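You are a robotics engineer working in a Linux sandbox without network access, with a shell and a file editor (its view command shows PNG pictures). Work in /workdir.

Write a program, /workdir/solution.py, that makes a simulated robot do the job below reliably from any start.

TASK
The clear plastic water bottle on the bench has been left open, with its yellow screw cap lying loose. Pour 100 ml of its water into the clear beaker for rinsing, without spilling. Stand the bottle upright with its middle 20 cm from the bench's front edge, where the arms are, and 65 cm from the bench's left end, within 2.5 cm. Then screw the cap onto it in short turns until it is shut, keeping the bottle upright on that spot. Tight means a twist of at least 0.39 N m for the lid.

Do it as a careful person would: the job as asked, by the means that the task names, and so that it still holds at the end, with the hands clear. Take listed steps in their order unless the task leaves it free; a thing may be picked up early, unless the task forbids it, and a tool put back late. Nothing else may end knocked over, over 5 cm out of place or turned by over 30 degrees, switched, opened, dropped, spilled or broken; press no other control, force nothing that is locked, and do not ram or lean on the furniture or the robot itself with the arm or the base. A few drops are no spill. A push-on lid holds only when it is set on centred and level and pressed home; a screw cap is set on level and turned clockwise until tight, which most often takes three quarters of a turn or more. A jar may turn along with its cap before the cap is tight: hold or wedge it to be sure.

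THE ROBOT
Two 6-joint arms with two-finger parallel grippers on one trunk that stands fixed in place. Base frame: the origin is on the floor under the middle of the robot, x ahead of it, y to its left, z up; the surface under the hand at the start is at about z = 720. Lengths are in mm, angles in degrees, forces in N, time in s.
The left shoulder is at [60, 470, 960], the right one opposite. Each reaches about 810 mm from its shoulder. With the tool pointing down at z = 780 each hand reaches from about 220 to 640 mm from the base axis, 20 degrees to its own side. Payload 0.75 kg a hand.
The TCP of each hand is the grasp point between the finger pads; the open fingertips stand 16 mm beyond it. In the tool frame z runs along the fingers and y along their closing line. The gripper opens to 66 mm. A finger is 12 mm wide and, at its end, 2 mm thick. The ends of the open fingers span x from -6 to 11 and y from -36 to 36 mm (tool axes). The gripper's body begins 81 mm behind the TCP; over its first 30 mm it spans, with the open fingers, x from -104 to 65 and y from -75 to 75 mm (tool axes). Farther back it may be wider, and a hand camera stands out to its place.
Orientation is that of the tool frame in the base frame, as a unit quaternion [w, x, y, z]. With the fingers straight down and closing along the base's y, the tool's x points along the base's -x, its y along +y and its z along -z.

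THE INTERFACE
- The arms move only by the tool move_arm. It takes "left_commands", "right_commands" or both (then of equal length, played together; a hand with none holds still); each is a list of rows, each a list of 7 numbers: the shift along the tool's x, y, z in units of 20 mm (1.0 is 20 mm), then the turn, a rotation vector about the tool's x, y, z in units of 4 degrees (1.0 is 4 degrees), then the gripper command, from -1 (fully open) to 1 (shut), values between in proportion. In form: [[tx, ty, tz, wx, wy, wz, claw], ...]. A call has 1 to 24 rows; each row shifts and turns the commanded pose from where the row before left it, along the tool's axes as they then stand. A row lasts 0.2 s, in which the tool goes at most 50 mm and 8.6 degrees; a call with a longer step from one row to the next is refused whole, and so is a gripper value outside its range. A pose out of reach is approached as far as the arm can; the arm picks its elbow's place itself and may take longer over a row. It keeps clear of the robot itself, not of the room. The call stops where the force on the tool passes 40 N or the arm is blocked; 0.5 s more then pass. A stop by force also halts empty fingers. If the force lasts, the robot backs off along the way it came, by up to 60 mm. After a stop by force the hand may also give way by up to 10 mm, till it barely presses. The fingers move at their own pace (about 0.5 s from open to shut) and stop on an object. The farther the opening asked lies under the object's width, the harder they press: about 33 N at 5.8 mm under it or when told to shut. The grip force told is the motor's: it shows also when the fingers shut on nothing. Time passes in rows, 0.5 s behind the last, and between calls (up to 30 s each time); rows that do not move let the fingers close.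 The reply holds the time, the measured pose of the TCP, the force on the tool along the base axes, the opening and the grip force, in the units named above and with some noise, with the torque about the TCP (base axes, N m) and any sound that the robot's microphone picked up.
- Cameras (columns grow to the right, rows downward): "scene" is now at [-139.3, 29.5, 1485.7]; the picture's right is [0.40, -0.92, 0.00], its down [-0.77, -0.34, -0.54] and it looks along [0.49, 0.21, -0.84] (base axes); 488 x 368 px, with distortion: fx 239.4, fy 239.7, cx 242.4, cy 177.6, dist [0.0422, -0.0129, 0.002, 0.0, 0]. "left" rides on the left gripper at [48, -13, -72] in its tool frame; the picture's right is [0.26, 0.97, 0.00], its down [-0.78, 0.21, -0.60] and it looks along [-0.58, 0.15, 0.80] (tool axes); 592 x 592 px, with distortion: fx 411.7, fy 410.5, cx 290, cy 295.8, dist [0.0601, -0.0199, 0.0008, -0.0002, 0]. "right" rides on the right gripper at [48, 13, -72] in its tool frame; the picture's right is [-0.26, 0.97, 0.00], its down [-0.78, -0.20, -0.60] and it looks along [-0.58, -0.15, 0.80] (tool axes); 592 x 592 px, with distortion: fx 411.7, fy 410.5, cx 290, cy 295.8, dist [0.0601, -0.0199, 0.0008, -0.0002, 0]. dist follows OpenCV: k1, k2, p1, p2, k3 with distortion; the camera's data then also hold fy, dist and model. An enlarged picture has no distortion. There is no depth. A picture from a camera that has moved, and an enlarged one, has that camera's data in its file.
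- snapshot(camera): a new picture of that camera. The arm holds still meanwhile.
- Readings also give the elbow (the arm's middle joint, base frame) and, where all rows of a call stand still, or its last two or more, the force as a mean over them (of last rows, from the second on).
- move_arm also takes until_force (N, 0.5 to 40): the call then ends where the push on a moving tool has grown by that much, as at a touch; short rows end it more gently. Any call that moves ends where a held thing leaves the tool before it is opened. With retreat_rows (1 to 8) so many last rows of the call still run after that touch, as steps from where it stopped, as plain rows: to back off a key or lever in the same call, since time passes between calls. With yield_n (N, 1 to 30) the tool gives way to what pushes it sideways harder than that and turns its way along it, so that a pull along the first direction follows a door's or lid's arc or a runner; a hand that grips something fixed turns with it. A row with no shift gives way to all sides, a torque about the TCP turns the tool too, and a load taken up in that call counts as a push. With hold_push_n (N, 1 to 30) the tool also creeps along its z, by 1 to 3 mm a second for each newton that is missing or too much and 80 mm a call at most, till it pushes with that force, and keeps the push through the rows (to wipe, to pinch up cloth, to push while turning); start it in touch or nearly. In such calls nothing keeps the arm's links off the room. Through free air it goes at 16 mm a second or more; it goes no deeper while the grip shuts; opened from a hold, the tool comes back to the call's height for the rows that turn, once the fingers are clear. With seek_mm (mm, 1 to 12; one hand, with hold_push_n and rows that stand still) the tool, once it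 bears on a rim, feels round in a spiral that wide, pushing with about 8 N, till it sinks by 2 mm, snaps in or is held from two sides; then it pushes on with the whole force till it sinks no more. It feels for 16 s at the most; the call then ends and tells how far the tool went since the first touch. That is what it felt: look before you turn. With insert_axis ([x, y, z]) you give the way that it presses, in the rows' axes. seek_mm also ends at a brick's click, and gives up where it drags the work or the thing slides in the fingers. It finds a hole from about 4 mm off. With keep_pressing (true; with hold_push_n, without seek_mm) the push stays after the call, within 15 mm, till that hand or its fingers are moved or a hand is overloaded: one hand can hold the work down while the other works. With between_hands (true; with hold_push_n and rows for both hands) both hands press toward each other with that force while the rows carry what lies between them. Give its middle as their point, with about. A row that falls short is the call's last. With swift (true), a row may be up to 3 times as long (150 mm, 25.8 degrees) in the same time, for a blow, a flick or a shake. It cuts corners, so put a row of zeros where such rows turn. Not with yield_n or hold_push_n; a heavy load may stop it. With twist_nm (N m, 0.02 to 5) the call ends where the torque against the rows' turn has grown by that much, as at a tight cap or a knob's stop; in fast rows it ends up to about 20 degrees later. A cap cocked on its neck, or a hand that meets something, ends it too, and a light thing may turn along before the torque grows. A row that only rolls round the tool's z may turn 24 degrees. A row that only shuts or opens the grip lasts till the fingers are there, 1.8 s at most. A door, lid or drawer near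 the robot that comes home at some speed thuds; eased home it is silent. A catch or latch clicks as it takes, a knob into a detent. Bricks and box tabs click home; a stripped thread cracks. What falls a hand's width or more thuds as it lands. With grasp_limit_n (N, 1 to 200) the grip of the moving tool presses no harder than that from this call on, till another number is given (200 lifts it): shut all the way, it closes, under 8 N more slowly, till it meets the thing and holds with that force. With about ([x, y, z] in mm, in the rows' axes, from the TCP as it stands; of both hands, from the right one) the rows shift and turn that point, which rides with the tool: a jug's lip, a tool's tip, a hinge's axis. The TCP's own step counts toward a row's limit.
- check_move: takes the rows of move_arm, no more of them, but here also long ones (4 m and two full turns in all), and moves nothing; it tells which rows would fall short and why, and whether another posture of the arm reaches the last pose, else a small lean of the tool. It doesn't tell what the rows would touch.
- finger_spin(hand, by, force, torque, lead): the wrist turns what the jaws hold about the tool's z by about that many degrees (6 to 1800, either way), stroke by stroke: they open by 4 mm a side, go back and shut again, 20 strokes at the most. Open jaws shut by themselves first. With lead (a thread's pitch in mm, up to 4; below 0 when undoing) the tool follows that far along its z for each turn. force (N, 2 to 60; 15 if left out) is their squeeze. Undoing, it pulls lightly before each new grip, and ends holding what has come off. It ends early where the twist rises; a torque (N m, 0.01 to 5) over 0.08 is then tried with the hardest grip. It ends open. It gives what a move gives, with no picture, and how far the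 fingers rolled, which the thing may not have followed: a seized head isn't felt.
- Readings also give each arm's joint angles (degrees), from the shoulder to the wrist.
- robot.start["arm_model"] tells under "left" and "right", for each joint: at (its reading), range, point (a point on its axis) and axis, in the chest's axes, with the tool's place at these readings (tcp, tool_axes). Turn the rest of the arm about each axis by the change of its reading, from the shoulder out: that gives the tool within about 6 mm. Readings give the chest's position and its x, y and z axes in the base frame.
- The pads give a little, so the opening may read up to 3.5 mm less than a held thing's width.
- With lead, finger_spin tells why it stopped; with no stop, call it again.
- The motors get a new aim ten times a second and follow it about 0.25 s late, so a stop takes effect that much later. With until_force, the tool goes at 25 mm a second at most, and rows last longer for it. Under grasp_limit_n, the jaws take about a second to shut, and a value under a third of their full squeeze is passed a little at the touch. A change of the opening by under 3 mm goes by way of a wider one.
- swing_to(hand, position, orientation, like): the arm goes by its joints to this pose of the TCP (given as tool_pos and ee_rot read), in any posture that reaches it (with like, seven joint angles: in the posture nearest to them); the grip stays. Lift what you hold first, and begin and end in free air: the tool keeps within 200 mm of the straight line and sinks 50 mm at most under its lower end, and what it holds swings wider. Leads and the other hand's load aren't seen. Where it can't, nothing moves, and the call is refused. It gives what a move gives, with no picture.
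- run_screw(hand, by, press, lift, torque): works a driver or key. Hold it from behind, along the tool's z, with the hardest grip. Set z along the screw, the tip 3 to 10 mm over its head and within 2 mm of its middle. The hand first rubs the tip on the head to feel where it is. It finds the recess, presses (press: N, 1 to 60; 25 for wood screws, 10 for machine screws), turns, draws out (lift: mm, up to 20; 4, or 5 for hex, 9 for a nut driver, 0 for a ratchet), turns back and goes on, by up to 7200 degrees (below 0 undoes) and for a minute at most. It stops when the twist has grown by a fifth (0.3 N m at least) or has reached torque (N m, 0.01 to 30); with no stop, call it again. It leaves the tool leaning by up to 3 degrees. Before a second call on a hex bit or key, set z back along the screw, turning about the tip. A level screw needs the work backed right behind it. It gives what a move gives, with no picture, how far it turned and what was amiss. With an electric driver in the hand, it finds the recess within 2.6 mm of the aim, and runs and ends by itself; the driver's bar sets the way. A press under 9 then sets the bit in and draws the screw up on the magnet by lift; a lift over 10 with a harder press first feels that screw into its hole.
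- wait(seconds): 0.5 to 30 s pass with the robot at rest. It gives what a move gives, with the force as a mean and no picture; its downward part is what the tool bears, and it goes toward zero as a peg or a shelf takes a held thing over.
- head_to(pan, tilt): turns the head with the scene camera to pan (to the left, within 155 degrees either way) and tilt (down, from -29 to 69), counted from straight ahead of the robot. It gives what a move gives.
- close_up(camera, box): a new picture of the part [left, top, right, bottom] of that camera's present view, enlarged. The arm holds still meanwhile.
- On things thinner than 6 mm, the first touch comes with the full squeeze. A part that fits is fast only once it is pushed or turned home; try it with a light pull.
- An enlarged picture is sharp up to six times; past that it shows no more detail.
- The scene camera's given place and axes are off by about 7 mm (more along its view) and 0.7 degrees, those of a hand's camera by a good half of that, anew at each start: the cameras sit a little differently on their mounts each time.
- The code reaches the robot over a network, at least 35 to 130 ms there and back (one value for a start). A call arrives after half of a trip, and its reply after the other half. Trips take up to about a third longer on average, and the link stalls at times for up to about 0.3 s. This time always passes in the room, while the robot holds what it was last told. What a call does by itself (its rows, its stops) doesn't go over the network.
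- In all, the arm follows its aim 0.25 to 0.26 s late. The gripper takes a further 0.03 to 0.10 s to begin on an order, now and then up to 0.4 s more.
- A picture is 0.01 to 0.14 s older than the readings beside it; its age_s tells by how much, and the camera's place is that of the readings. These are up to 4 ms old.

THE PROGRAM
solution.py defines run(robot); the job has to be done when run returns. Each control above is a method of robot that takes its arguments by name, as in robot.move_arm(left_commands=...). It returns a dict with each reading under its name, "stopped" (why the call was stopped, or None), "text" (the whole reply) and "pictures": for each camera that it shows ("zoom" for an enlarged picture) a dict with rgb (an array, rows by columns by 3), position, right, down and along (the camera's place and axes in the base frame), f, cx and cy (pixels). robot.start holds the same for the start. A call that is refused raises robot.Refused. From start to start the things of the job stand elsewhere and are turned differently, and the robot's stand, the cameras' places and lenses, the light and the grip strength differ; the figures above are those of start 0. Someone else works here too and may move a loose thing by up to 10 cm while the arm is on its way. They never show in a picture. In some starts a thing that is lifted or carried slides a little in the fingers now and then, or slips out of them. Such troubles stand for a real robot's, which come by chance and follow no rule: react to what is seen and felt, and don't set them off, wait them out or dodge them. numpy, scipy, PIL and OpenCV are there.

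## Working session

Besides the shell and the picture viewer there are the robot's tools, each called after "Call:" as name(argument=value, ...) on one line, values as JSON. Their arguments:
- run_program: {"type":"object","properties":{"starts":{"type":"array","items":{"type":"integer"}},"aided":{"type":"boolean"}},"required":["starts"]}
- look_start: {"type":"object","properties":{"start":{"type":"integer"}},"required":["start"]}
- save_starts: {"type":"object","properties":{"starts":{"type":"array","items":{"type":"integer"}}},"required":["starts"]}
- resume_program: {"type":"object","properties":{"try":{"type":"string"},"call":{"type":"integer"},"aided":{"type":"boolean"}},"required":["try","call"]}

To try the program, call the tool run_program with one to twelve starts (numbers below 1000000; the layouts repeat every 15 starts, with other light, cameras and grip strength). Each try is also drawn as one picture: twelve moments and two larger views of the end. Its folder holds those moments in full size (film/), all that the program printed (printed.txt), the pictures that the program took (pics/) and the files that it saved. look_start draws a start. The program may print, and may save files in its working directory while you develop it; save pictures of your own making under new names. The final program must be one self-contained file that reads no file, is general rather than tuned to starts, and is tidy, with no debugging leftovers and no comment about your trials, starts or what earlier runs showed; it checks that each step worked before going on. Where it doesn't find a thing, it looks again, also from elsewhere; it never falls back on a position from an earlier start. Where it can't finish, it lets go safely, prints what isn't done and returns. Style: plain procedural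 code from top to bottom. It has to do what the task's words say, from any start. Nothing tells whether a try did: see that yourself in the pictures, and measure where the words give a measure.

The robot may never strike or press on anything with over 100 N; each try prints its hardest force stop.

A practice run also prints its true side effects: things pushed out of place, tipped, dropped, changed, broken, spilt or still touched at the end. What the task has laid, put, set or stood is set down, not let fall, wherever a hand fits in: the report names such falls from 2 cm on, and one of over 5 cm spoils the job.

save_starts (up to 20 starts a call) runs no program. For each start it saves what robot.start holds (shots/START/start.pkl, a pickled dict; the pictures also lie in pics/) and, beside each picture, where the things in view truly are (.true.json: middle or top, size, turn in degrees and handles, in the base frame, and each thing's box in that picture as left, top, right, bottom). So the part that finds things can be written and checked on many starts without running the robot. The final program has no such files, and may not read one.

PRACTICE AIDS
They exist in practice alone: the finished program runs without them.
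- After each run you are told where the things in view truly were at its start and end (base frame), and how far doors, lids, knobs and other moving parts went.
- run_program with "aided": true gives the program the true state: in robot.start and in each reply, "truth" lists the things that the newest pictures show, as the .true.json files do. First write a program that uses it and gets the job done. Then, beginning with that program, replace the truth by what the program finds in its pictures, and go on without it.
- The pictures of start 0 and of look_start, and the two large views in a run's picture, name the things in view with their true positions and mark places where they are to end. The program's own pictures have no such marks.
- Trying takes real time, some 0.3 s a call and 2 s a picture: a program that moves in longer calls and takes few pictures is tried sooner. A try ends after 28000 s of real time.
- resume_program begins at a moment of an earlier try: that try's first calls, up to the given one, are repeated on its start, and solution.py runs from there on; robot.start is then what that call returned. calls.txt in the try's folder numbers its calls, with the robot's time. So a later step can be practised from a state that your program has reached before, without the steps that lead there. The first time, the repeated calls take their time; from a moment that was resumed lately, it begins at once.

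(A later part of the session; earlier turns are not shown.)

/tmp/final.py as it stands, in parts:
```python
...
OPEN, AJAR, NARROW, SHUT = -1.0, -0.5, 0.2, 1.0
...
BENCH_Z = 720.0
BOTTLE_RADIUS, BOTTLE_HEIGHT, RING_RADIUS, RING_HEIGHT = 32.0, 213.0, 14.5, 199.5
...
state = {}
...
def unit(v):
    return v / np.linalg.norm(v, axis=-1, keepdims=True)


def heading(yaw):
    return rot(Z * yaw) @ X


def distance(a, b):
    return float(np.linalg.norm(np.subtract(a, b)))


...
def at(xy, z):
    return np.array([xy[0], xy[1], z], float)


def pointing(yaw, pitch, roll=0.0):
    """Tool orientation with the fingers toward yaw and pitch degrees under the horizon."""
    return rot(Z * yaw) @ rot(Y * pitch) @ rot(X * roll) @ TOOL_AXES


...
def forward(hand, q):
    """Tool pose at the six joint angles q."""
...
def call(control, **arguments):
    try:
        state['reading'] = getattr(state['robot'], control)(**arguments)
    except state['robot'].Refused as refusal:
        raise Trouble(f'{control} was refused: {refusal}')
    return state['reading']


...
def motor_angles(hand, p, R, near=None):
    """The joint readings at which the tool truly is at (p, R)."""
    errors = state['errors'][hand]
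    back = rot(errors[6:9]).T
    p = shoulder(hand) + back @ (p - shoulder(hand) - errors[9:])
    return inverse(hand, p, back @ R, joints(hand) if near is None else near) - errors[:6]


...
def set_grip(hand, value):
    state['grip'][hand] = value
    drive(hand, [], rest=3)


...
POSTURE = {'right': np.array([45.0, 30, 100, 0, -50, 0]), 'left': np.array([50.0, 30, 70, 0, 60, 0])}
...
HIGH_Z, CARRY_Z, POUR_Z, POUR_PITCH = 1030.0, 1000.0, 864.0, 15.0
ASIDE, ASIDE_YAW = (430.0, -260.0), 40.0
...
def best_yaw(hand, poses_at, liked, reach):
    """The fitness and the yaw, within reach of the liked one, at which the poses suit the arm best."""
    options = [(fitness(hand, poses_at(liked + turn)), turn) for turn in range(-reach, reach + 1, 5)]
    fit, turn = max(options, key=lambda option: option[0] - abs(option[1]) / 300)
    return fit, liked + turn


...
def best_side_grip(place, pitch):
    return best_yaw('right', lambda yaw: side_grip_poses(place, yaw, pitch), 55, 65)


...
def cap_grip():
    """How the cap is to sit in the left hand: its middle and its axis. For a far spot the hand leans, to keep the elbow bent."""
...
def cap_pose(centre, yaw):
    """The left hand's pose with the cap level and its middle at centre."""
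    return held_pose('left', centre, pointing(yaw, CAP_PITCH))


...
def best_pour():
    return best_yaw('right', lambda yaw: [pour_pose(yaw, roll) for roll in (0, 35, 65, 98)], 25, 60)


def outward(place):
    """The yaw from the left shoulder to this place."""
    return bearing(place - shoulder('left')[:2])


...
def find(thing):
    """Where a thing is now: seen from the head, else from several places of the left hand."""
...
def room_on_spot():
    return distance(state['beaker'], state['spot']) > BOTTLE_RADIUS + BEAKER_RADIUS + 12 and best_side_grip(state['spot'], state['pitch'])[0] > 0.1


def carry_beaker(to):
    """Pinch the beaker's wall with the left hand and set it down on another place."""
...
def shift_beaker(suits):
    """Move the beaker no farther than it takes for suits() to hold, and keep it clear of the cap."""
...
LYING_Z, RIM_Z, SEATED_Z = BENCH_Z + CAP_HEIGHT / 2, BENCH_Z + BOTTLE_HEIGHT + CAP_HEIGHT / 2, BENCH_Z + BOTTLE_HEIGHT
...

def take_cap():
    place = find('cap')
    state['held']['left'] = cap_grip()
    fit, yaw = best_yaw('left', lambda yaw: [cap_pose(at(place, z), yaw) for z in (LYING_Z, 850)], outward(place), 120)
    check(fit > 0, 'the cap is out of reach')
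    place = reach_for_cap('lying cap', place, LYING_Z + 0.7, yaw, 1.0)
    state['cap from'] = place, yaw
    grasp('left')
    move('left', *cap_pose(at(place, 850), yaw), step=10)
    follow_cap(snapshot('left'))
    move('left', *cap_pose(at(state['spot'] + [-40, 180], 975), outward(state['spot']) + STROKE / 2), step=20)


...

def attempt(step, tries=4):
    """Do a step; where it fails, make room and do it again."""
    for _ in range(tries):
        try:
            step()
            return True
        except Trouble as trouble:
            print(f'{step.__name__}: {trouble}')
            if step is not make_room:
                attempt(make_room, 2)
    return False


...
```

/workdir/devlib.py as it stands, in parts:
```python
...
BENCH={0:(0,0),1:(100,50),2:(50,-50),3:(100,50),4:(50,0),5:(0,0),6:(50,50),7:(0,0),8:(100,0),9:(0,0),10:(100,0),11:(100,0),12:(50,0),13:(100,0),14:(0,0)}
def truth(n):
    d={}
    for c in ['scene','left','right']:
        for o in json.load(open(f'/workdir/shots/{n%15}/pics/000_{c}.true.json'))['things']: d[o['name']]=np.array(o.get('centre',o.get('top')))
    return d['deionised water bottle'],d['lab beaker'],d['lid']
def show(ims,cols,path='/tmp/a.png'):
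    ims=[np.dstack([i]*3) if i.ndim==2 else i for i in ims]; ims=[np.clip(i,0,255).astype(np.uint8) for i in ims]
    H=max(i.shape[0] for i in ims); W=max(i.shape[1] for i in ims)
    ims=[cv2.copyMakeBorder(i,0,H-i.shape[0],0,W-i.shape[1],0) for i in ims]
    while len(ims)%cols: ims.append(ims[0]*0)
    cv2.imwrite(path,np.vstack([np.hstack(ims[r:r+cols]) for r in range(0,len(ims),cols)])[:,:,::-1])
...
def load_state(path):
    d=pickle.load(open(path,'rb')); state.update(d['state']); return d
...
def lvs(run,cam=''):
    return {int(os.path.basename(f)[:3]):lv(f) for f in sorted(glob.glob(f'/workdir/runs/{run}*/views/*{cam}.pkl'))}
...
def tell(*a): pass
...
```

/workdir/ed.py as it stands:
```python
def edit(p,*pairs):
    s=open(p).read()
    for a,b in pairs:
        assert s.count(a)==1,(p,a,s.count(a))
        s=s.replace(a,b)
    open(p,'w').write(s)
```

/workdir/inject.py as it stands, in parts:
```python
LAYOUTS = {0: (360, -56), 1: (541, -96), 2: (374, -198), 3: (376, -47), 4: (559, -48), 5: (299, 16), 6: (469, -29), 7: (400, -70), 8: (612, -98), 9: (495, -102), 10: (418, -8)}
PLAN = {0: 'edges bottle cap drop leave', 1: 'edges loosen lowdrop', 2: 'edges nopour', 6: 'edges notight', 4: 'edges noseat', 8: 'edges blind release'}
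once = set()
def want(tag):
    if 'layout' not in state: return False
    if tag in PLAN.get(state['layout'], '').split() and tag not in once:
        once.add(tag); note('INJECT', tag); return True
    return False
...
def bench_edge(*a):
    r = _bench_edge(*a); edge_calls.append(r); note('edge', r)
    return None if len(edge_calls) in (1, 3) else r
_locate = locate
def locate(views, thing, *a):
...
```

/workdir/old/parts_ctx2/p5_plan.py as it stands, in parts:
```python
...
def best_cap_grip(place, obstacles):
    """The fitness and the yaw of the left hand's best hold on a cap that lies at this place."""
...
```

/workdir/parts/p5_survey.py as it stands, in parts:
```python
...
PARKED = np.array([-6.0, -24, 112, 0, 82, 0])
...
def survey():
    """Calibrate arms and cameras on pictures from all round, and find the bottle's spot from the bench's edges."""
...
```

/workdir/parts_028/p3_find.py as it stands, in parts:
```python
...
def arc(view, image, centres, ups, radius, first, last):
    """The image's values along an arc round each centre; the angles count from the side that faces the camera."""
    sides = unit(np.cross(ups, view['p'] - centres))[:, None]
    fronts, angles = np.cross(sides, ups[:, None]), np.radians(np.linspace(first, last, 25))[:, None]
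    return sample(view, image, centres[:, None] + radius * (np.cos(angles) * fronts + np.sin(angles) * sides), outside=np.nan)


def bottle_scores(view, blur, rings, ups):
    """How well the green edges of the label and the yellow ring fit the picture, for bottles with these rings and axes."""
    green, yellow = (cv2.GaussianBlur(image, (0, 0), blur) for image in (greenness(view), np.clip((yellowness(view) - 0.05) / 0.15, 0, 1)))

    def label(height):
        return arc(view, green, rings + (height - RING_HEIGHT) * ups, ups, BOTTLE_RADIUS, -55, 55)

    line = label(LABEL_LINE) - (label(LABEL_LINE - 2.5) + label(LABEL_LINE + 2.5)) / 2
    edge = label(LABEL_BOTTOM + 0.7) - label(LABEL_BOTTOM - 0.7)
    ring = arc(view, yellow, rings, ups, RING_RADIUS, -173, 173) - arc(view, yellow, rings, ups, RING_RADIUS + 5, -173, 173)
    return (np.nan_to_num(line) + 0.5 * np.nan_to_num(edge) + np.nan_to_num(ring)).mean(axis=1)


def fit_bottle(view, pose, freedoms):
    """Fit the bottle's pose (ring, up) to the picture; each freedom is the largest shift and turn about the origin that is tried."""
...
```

```bash
cd /workdir && for s in 1 8; do echo == $s; grep -A28 -E "TROUBLE (injected|the cap was cocked)" runs/030_start$s/notes.txt | cut -c1-150 | head -24; done; echo == 6; grep -B4 -A8 "swing_to" runs/030_start6/notes.txt | cut -c1-150;  echo == 4; tail -4 runs/030_start4/notes.txt | cut -c1-150; grep -E "edge|survey \[" runs/030_start*/notes.txt | cut -c10-110
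```

```text
== 1
 794.6 TROUBLE the cap was cocked
  T trouble 794.6 bottle 448,59,827 t0 y158; beaker 474,165,767 t0 y125; lid 448,59,933 t0 y-42;
 814.3 find shut bottle [441.5  50. ] 1.00
 814.3 side grip 0.76 55 10
 823.8 confirm shut bottle [ 8.1 -0.3] 0.91
 826.1 confirm shut bottle [-0.9 -0.6] 0.91
 828.5 confirm shut bottle [0.3 0.3] 0.91
 834.4 standing [-10.94 -12.78  -2.06] 1.13
 838.7 standing [-0.03  0.22 -2.09] 1.15
 845.6 standing [ 7.28 10.16 -2.13] 1.76
 845.6 TROUBLE the bottle is no longer where it was
  T trouble 845.6 bottle 447,59,826 t0 y158; beaker 474,165,767 t0 y125; lid 447,59,933 t0 y-42;
 859.9 find shut bottle [441.5  50. ] 1.00
 859.9 side grip 0.76 55 10
 869.4 confirm shut bottle [ 7.2 -1.2] 0.92
 871.8 confirm shut bottle [-0.3 -0.3] 0.91
 874.2 confirm shut bottle [-0.3  0. ] 0.91
 880.2 standing [-10.16 -12.    -1.94] 1.19
 883.7 standing [-0.28  0.5  -2.  ] 1.16
 888.9 standing [ 8.06  9.62 -2.19] 1.77
 888.9 TROUBLE the bottle is no longer where it was
  T trouble 888.9 bottle 447,59,826 t0 y158; beaker 474,165,767 t0 y125; lid 447,59,933 t0 y-42;
 904.2 find shut bottle [441.5  50. ] 1.00
 904.2 side grip 0.76 55 10
== 8
 549.9 TROUBLE injected
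  T trouble 549.9 bottle 451,11,828 t1 y27; beaker 477,108,767 t0 y6; lid 452,12,933 t1 y171;
 570.0 find shut bottle [451.5   6.5] 0.00
 572.1 find again shut bottle [378. 327.] 0.00
 575.2 find again shut bottle [441.  292.5] 0.27
 578.5 find again shut bottle [454.5  12. ] 0.91
 581.8 side grip 0.86 55 10
 590.5 confirm shut bottle [-0.3 -6.3] 0.87
 592.8 confirm shut bottle [0.6 0.3] 0.87
 595.1 confirm shut bottle [0.  0.3] 0.87
 600.9 standing [ -9.66 -10.94   1.06] 1.14
 604.3 standing [0.   0.5  0.78] 1.11
 610.2 standing [8.31 9.62 1.31] 1.80
 610.2 TROUBLE the bottle is no longer where it was
  T trouble 610.2 bottle 450,10,826 t0 y27; beaker 477,108,767 t0 y6; lid 450,10,932 t0 y171;
 622.5 find shut bottle [451.5   6.5] 0.00
 624.7 find again shut bottle [412.5 303. ] 0.00
 627.8 find again shut bottle [442.5 291. ] 0.27
 630.9 find again shut bottle [456.   10.5] 0.91
 634.2 side grip 0.86 55 10
 643.0 confirm shut bottle [-1.5 -4.8] 0.87
 645.2 confirm shut bottle [-0.3  0. ] 0.87
 647.6 confirm shut bottle [0.9 0.6] 0.88
 653.6 standing [-10.69 -11.47   0.59] 1.10
== 6
 148.1 find bottle [470.  -28.5] 0.83
 148.1 LAYOUT 6
 148.1 find bottle [470.  -28.5] 0.83
 148.1 side grip 1.00 55 10
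 148.1 TROUBLE swing_to was refused: it found no way there; nothing moved
  T trouble 148.1 bottle 469,-29,826 t0 y-178; beaker 496,74,767 t0 y146;
 170.8 find beaker [496.5  75. ] 0.80
 170.8 find bottle [470.  -28.5] 0.83
 170.8 side grip 1.00 55 10
 182.3 confirm bottle [0.9 0.6] 0.76
 184.6 confirm bottle [0.6 0.6] 0.77
 186.9 confirm bottle [ 0.  -0.6] 0.78
 192.6 standing [-1.03 -2.06 -0.34] 2.02
== 4
 938.1 standing [ 0.53  0.25 -0.09] 1.20
 938.1 bottle in hand [-90.05  -0.15 -14.43] [-0.99 -0.   -0.17] 58.50 30.60
  T stood 938.1 bottle 405,11,827 t0 y110; beaker 371,182,767 t0 y106; lid 335,98,726 t0 y-97;
  T end 950.9 bottle 405,11,826 t0 y110; beaker 371,182,767 t0 y106;
start0/notes.txt:  89.6 edge (array([-1.  ,  0.01]), np.float64(-152.9717280994223))
start0/notes.txt: 149.5 edge (array([-1.,  0.]), np.float64(-153.99685863784237))
start0/notes.txt: 149.5 edge (array([0., 1.]), np.float64(655.7407544598511))
start0/notes.txt: 155.9 edge (array([0., 1.]), np.float64(657.7407544598511))
start0/notes.txt: 155.9 survey [354.03   6.2 ] -0.78
start1/notes.txt:  84.8 edge (array([-1.  ,  0.01]), np.float64(-249.9717280994223))
start1/notes.txt: 143.5 edge (array([-1.  ,  0.02]), np.float64(-250.92146893637))
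start1/notes.txt: 143.5 edge (array([0.02, 1.  ]), np.float64(711.9078562499813))
start1/notes.txt: 149.6 edge (array([0.01, 1.  ]), np.float64(705.4723372701518))
start1/notes.txt: 149.6 survey [452.15  51.53] -1.21
start2/notes.txt:  90.0 edge (array([-1.,  0.]), np.float64(-206.99685863784237))
start2/notes.txt: 149.5 edge (array([-1., -0.]), np.float64(-205.99685863784237))
start2/notes.txt: 149.5 edge (array([-0.,  1.]), np.float64(608.250107032054))
start2/notes.txt: 155.8 edge (array([0., 1.]), np.float64(609.0))
start2/notes.txt: 155.8 survey [406.18 -41.  ] 1.60
start4/notes.txt:  82.7 edge (array([-1., -0.]), np.float64(-209.99685863784237))
start4/notes.txt: 141.2 edge (array([-1.,  0.]), np.float64(-210.0))
start4/notes.txt: 141.2 edge (array([-0.01,  1.  ]), np.float64(657.4911088714526))
start4/notes.txt: 147.5 edge (array([-0.,  1.]), np.float64(659.250107032054))
start4/notes.txt: 147.5 survey [410.    11.04] 1.48
start6/notes.txt:  83.8 edge (array([-1.,  0.]), np.float64(-203.0))
start6/notes.txt: 142.3 edge (array([-1.,  0.]), np.float64(-202.99685863784237))
start6/notes.txt: 142.3 edge (array([-0.01,  1.  ]), np.float64(705.4911088714526))
start6/notes.txt: 148.1 edge (array([-0.,  1.]), np.float64(707.250107032054))
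start6/notes.txt: 148.1 survey [403.26  59.01] 0.51
start8/notes.txt:  84.1 edge (array([-1.,  0.]), np.float64(-255.99685863784237))
start8/notes.txt: 142.5 edge (array([-1.,  0.]), np.float64(-255.99685863784237))
start8/notes.txt: 142.5 edge (array([0.01, 1.  ]), np.float64(661.4723372701518))
start8/notes.txt: 148.3 edge (array([0., 1.]), np.float64(658.7407544598511))
start8/notes.txt: 148.3 survey [456.03   6.75] -0.23
```

```bash
cd /workdir && cat > t72.py <<'EOF'
from devlib import *
d=load_state(glob.glob('runs/030_start6/survey.pkl')[0])
for pitch in (0,10,20):
    q1=motor_angles('right', at(ASIDE, HIGH_Z), pointing(ASIDE_YAW, pitch), POSTURE['right'])
    P=np.array([forward('right',q)[0] for q in np.linspace(PARKED,q1,21)])
    u=unit(P[-1]-P[0]); off=np.linalg.norm(np.cross(P-P[0],u),axis=1)
    print(pitch,q1,'z',P[:,2].min(),P[:,2].max(),'off',off.max(),P[-1])
ims=[]
for run,t0,t1 in (('030_start8',598,612),('030_start0',780,830)):
    V=lvs(run,'right')
    for n,v in V.items():
        if t0<v['t']<t1 and len(ims)<6: ims.append(cv2.resize(v['rgb'],(500,500))); print(run,n,v['t'])
show(ims,3)
EOF
python3 t72.py; grep -A22 "INJECT leave" runs/030_start0/notes.txt | cut -c1-120 | grep -E "standing|confirm|follow"
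```

```text
0 [ 18.54  -3.26 144.01 -21.53 -52.05  18.84] z 1013.9428951411594 1071.9900643468552 off 105.57609558026118 [ 443.07 -280.5  1028.16]
10 [ 18.78  -8.99 140.91 -30.71 -34.89  28.49] z 1024.7992652024734 1071.9900643468552 off 97.96419014012335 [ 441.49 -278.67 1028.87]
20 [ 19.48 -12.25 136.07 -52.33 -20.5   50.41] z 1030.159113150979 1071.9900643468552 off 102.531704922737 [ 440.38 -276.75 1030.16]
030_start8 454 600.9
030_start8 458 604.3
030_start8 465 610.2
030_start0 600 811.3
030_start0 604 815.0
030_start0 612 822.2
 798.9 confirm shut bottle [-4.5  6.6] 0.83
 801.5 confirm shut bottle [0. 0.] 0.83
 804.0 confirm shut bottle [ 0.  -0.3] 0.83
 811.3 standing [ 7.03 -7.31 -0.16] 1.65
 815.0 standing [ 0.25  0.5  -0.13] 1.59
 822.2 standing [ 0.25  0.25 -0.06] 1.52
 833.2 standing [1.03 3.38 2.27] 1.09
 839.2 follow [ 5.03  0.   -0.69] -1.15 1.27 58.00
 841.8 follow [ 0.03  0.   -0.29] -0.10 1.28 58.00
 847.1 follow [-0.03  0.    0.3 ] 0.11 1.29 58.00
 861.4 standing [-0.53 -1.31 -0.07] 1.34
 870.6 standing [0.   1.56 1.94] 1.15
```

View /tmp/a.png

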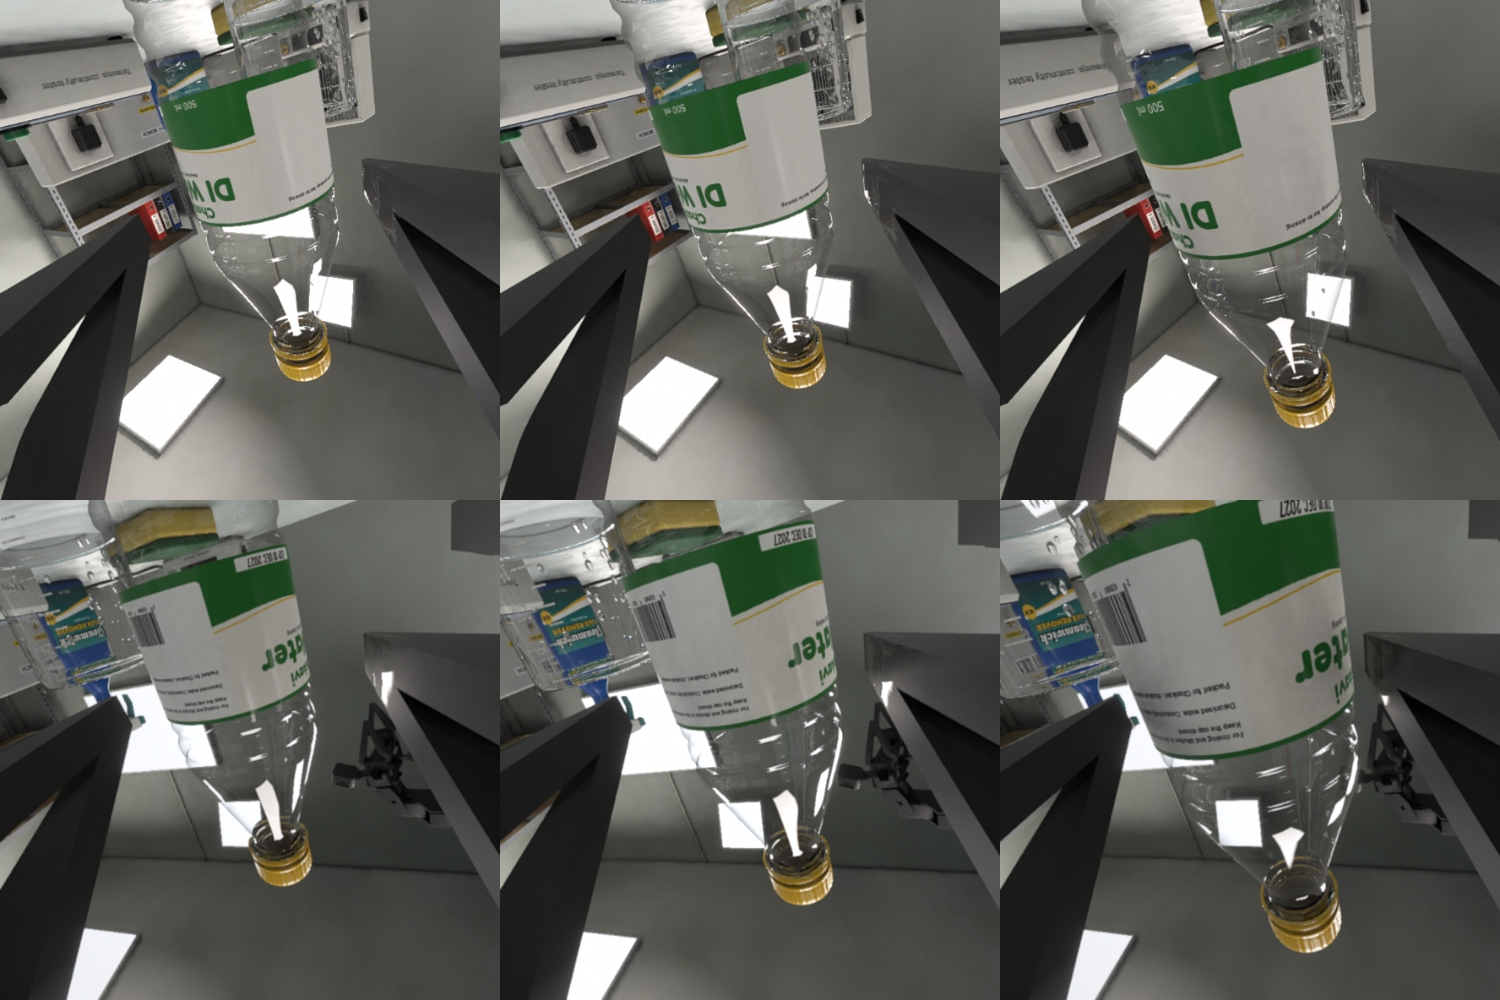

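```bash
cd /workdir && python3 - <<'EOF'
from ed import edit
edit('parts/p3_find.py',
 ("""    ring = arc(view, yellow, rings, ups, RING_RADIUS, -173, 173) - arc(view, yellow, rings, ups, RING_RADIUS + 5, -173, 173)
""", """    bare = (80, 280) if state['cap on'] else (-173, 173)
    ring = arc(view, yellow, rings, ups, RING_RADIUS, -173, 173) - arc(view, yellow, rings, ups, RING_RADIUS + 5, *bare)
"""))
EOF
cat > t73.py <<'EOF'
from devlib import *
rng=np.random.default_rng(0)
for run,t0,true in (('030_start8',560,(454.5,6)),('030_start1',800,(449,50)),('030_start0',780,(354,5))):
    load_state(glob.glob(f'runs/{run}/survey.pkl')[0])
    V=lvs(run,'right')
    for n,v in list((n,v) for n,v in V.items() if v['t']>t0)[:9]:
        out=[]
        for on in (False,True):
            state['cap on']=on; res=[]
            for k in range(4):
                pl=np.array(true)+rng.uniform(-10,10,2)
                (ring,_),s=fit_bottle(v,(at(pl,BENCH_Z+RING_HEIGHT),Z),np.diag([25,25,3,0,0,0])[:3]); res.append([*(ring-at(true,BENCH_Z+RING_HEIGHT)),s])
            res=np.array(res); out.append(f'{res.mean(0)} ptp {np.ptp(res[:,:2],axis=0).max():.1f}')
        print(run[-6:],v['t'],*out)
EOF
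python3 t73.py
```

```text
start8 600.9 [ -9.48 -10.79   1.01   1.14] ptp 0.2 [-1.45 -1.14  1.11  1.88] ptp 0.2
start8 604.3 [ -9.43 -10.2    0.74   1.11] ptp 0.2 [-1.52 -0.97  0.78  1.88] ptp 0.2
start8 610.2 [-1.1  -0.63  1.26  1.8 ] ptp 0.2 [-0.96 -0.57  1.31  2.03] ptp 0.2
start8 653.6 [-10.02 -11.23   0.58   1.1 ] ptp 0.4 [-2.1  -1.67  0.83  1.78] ptp 0.2
start8 657.0 [ -9.64 -10.45   0.77   1.11] ptp 0.2 [-1.75 -1.03  0.85  1.84] ptp 0.1
start8 666.7 [-1.27 -0.53  1.51  1.8 ] ptp 0.2 [-1.31 -0.5   1.51  2.04] ptp 0.2
start8 712.0 [-10.06 -11.09   0.64   1.13] ptp 0.2 [-2.08 -1.77  0.76  1.81] ptp 0.3
start8 716.3 [-10.11 -10.16   0.73   1.05] ptp 0.3 [-2.21 -1.33  0.94  1.79] ptp 0.2
start8 723.0 [-1.22 -0.8   1.53  1.79] ptp 0.3 [-1.15 -0.74  1.56  2.02] ptp 0.3
start1 834.4 [-10.98 -13.44  -2.09   1.12] ptp 0.2 [-3.41 -3.53 -2.38  1.83] ptp 0.1
start1 838.7 [-10.99 -13.22  -2.09   1.15] ptp 0.2 [-3.55 -3.36 -2.35  1.8 ] ptp 0.2
start1 845.6 [-3.54 -3.08 -2.13  1.76] ptp 0.2 [-3.48 -3.08 -2.12  1.99] ptp 0.1
start1 880.2 [-10.98 -13.39  -1.93   1.19] ptp 0.1 [-3.32 -3.42 -2.25  1.81] ptp 0.1
start1 883.7 [-11.41 -13.15  -2.05   1.16] ptp 0.1 [-3.8  -3.21 -2.21  1.82] ptp 0.2
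start1 888.9 [-3.23 -3.3  -2.17  1.77] ptp 0.3 [-3.18 -3.29 -2.16  2.  ] ptp 0.2
start1 924.4 [-11.1  -13.52  -2.05   1.15] ptp 0.3 [-3.36 -3.65 -2.3   1.8 ] ptp 0.3
start1 927.8 [-11.49 -13.26  -2.02   1.17] ptp 0.1 [-3.82 -3.4  -2.32  1.83] ptp 0.2
start1 934.0 [-3.64 -3.04 -2.12  1.76] ptp 0.2 [-3.44 -3.02 -2.08  1.99] ptp 0.2
start0 811.3 [-3.37  1.96 -0.15  1.65] ptp 0.2 [-3.44  2.12 -0.14  1.86] ptp 0.2
start0 815.0 [-3.15  2.56 -0.11  1.59] ptp 0.2 [-3.08  2.65 -0.1   1.8 ] ptp 0.2
start0 822.2 [-2.9   2.75 -0.04  1.52] ptp 0.2 [-2.82  3.42  0.36  1.71] ptp 0.1
start0 833.2 [-2.98  4.57  0.6   1.14] ptp 0.2 [-3.02  4.48  0.46  1.24] ptp 0.8
start0 839.2 [-34.33 -32.51  -3.99   0.  ] ptp 13.2 [-33.49 -38.    -3.99   0.  ] ptp 15.0
start0 841.8 [-31.73 -33.37  -3.99   0.  ] ptp 14.9 [-35.31 -37.57  -3.99   0.  ] ptp 18.1
start0 847.1 [-3.1  -6.93  2.41  0.4 ] ptp 11.3 [-1.9  -3.3  -1.4   0.55] ptp 0.2
start0 861.4 [-0.5  -0.16 -0.09  1.34] ptp 0.2 [-0.51 -0.15 -0.06  1.41] ptp 0.2
start0 870.6 [-0.59  1.32  1.86  1.14] ptp 0.3 [-0.76  0.91  1.45  1.17] ptp 1.1
```

```bash
cd /workdir && cat > t74.py <<'EOF'
from devlib import *
import re
nums=lambda s:[float(x) for x in re.findall(r'-?\d+\.?\d*',s)]
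seen=set()
for r in sorted(glob.glob('runs/0[12]*/notes.txt')):
    n=int(r.split('start')[1].split('/')[0].split('_')[0]); N=open(r).read().splitlines()
    T=dict(zip(('bottle','beaker','cap'),truth(n))); seen.add(n)
    for th in T:
        L=[nums(l) for l in N if re.search(r'find (filled )?%s \['%th,l)]
        D=[(l[0],round(distance(l[1:3],T[th][:2]))) for l in L]
        if any(d>22 for _,d in D): print(r[5:-10],th,D[:5])
print(len(seen))
EOF
python3 t74.py
cat > t75.py <<'EOF'
from devlib import *
rng=np.random.default_rng(1)
load_state(glob.glob('runs/029_start113/survey.pkl')[0])
tot={k:[0,0] for k in ('bottle','cap')}
for n in range(15):
    b,k,c=(t[:2] for t in truth(n)); state['spot']=np.array([350.,10])+BENCH[n]; state['beaker']=k; front=150+BENCH[n][0]; bad=[]
    for i in range(14):
        d=rng.uniform(40,100)*heading(rng.uniform(0,360))[:2]
        p=b+d
        if distance(p,k)>80 and distance(p,c)>60 and p[0]>max(front+50,240):
            pitch=max((0,10,20),key=lambda pitch:min(best_side_grip(s,pitch)[0] for s in (p,state['spot']))-abs(pitch-10)/30)
            f=best_side_grip(p,pitch)[0]; tot['bottle'][1]+=1
            if f<=0: tot['bottle'][0]+=1; bad.append(('b',p.round().tolist(),round(f,1)))
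        p=c+d
        if distance(p,k)>62 and distance(p,b)>60 and p[0]>max(front+30,215):
            state['held']['left']=cap_grip()
            f=best_yaw('left',lambda yaw:[cap_pose(at(p,z),yaw) for z in (LYING_Z,850)],outward(p),120)[0]; tot['cap'][1]+=1
            if f<=0: tot['cap'][0]+=1; bad.append(('c',p.round().tolist(),round(f,1)))
    print(n,k,bad)
print(tot)
EOF
time python3 t75.py
```

```text
017_start25 beaker [(70.9, 7), (161.1, 34), (355.5, 35)]
022_start38 beaker [(90.4, 8), (195.6, 80), (374.5, 80), (430.5, 80), (444.7, 80)]
023_start38 beaker [(372.9, 80), (421.8, 93)]
026_start56 cap [(463.5, 7), (631.7, 5), (736.4, 429)]
027_start49 beaker [(90.8, 6), (205.7, 93), (257.1, 56), (424.4, 56), (714.4, 56)]
028_start83 beaker [(85.6, 7), (186.4, 71), (366.1, 70), (412.9, 15)]
54
0 [441.  45.] [('c', [238.0, 127.0], np.float64(-0.3)), ('c', [234.0, 117.0], np.float64(-0.3))]
1 [474. 165.] []
2 [514.  34.] []
3 [562.  54.] []
4 [371. 182.] [('b', [616.0, 11.0], np.float64(-0.2)), ('c', [285.0, 130.0], np.float64(-0.3)), ('c', [263.0, 122.0], np.float64(-0.3)), ('c', [285.0, 163.0], np.float64(-0.3)), ('c', [295.0, 149.0], np.float64(-0.0)), ('c', [288.0, 73.0], np.float64(-0.1)), ('c', [259.0, 100.0], np.float64(-0.3))]
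5 [496. -21.] []
6 [496.  74.] []
7 [439.  72.] [('c', [228.0, 109.0], np.float64(-0.3)), ('c', [234.0, 148.0], np.float64(-0.3)), ('c', [221.0, 46.0], np.float64(-0.3)), ('c', [235.0, 54.0], np.float64(-0.3)), ('c', [217.0, 65.0], np.float64(-0.3))]
8 [477. 108.] [('b', [707.0, -84.0], np.float64(-0.4)), ('b', [659.0, -65.0], np.float64(-0.0)), ('b', [687.0, -82.0], np.float64(-0.2))]
9 [472.  99.] [('c', [221.0, 34.0], np.float64(-0.3))]
10 [569.   1.] []
11 [586. -31.] []
12 [534. -35.] []
13 [504. 109.] []
14 [429. 109.] [('c', [233.0, 85.0], np.float64(-0.3))]
{'bottle': [4, 202], 'cap': [15, 183]}
real	1m36.410s
user	1m28.666s
sys	0m0.145s
```

```bash
cd /workdir && cat > t76.py <<'EOF'
from devlib import *
import sys
from multiprocessing import Pool
load_state(glob.glob('runs/029_start113/poured.pkl')[0])
def one(n):
    rng=np.random.default_rng(n)
    b,k,c=(t[:2] for t in truth(n)); state['spot']=np.array([350.,10])+BENCH[n]; front=150+BENCH[n][0]; bad=[]; cnt=0
    for i in range(30):
        p=k+rng.uniform(50,100)*heading(rng.uniform(0,360))[:2]
        if distance(p,b)>80 and distance(p,c)>62 and p[0]>max(front+50,240) and p[0]<front+370:
            cnt+=1; state['beaker']=p; state['pitch']=10; tags=''
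            if max(best_side_grip(b,pitch)[0] for pitch in (0,10,20))<=0: tags+='B'
            if best_pour()[0]<0: tags+='P'
            if not room_on_spot(): tags+='S'
            state['held']['left']=cap_grip()
            if best_yaw('left',lambda yaw:[cap_pose(at(c,z),yaw) for z in (LYING_Z,850)],outward(c),120)[0]<=0: tags+='C'
            if tags: bad.append(tags+('%d,%d'%tuple(p-c) if 'C' in tags else ''))
    return n,cnt,' '.join(bad)
for r in Pool(os.cpu_count()).map(one,range(15)): print(*r)
EOF
nproc; time python3 t76.py
```

```text
2
0 21 S C90,-1 C86,0 C90,20 C109,12
1 23 P P P P S P P P S P P P S P P P S S S S P
2 27 S P S S S S S S
3 26 P S S P S S P P P S P P S P P P S P
4 25 P P P P P P C-53,34 P P P P P P
5 15 S S S
6 25 P S P S S S S P S S
7 27 C89,-6 S S S P S S C108,6 C83,34 S
8 21 P S P P S P P P P S P S P P P S P
9 20 P S P P S P P P
10 25 P P S P P S S
11 21 S S P S P P S
12 19 S S
13 23 P P P P P S P S P P P P S S P P S P
14 30 C80,79 SC60,-15 S S P S C69,5 S P C70,45 S C85,88 P S P S C55,48 P C95,96
real	1m11.435s
user	2m3.488s
sys	0m0.219s
```

```bash
cd /workdir && python3 - <<'EOF'
from ed import edit
edit('parts/p6_job.py',
 ("""def take_cap():
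    place = find('cap')
    state['held']['left'] = cap_grip()
    fit, yaw = best_yaw('left', lambda yaw: [cap_pose(at(place, z), yaw) for z in (LYING_Z, 850)], outward(place), 120)
""", """def best_cap_grip(place):
    return best_yaw('left', lambda yaw: [cap_pose(at(place, z), yaw) for z in (LYING_Z, 850)], outward(place), 120)


def take_cap():
    place = find('cap')
    state['held']['left'] = cap_grip()
    if best_cap_grip(place)[0] <= 0 and distance(place, state['beaker']) < 160:
        shift_beaker(lambda: room_on_spot() and best_cap_grip(place)[0] > 0.1)
    fit, yaw = best_cap_grip(place)
"""),
 ("def attempt(step, tries=4):", "def attempt(step, tries=6):"))
edit('inject.py',
 ("PLAN = {0: 'edges bottle cap drop leave', 1: 'edges loosen lowdrop', 2: 'edges nopour', 6: 'edges notight', 4: 'edges noseat', 8: 'edges blind release'}",
  "PLAN = {0: 'near', 1: 'loosen', 2: 'highdrop', 6: 'highdrop', 4: 'highdrop', 8: 'release', 7: 'near2'}"),
 ("    return None if len(edge_calls) in (1, 3) else r\n", "    return r\n"))
open('inject.py','a').write('''_take_cap = take_cap
def take_cap():
    if want('near'): carry_beaker(find('cap') + [88, 4])
    if want('near2'): carry_beaker(find('cap') + [65, 45])
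    _take_cap()
    if want('highdrop'): set_grip('left', AJAR); set_grip('left', SHUT); call('wait', seconds=3); tell('dropped')
''')
EOF
python3 final.py /tmp/final.py; ./mk.sh inject.py
```

```text
1345 lines, longest 150
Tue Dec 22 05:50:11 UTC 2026
```

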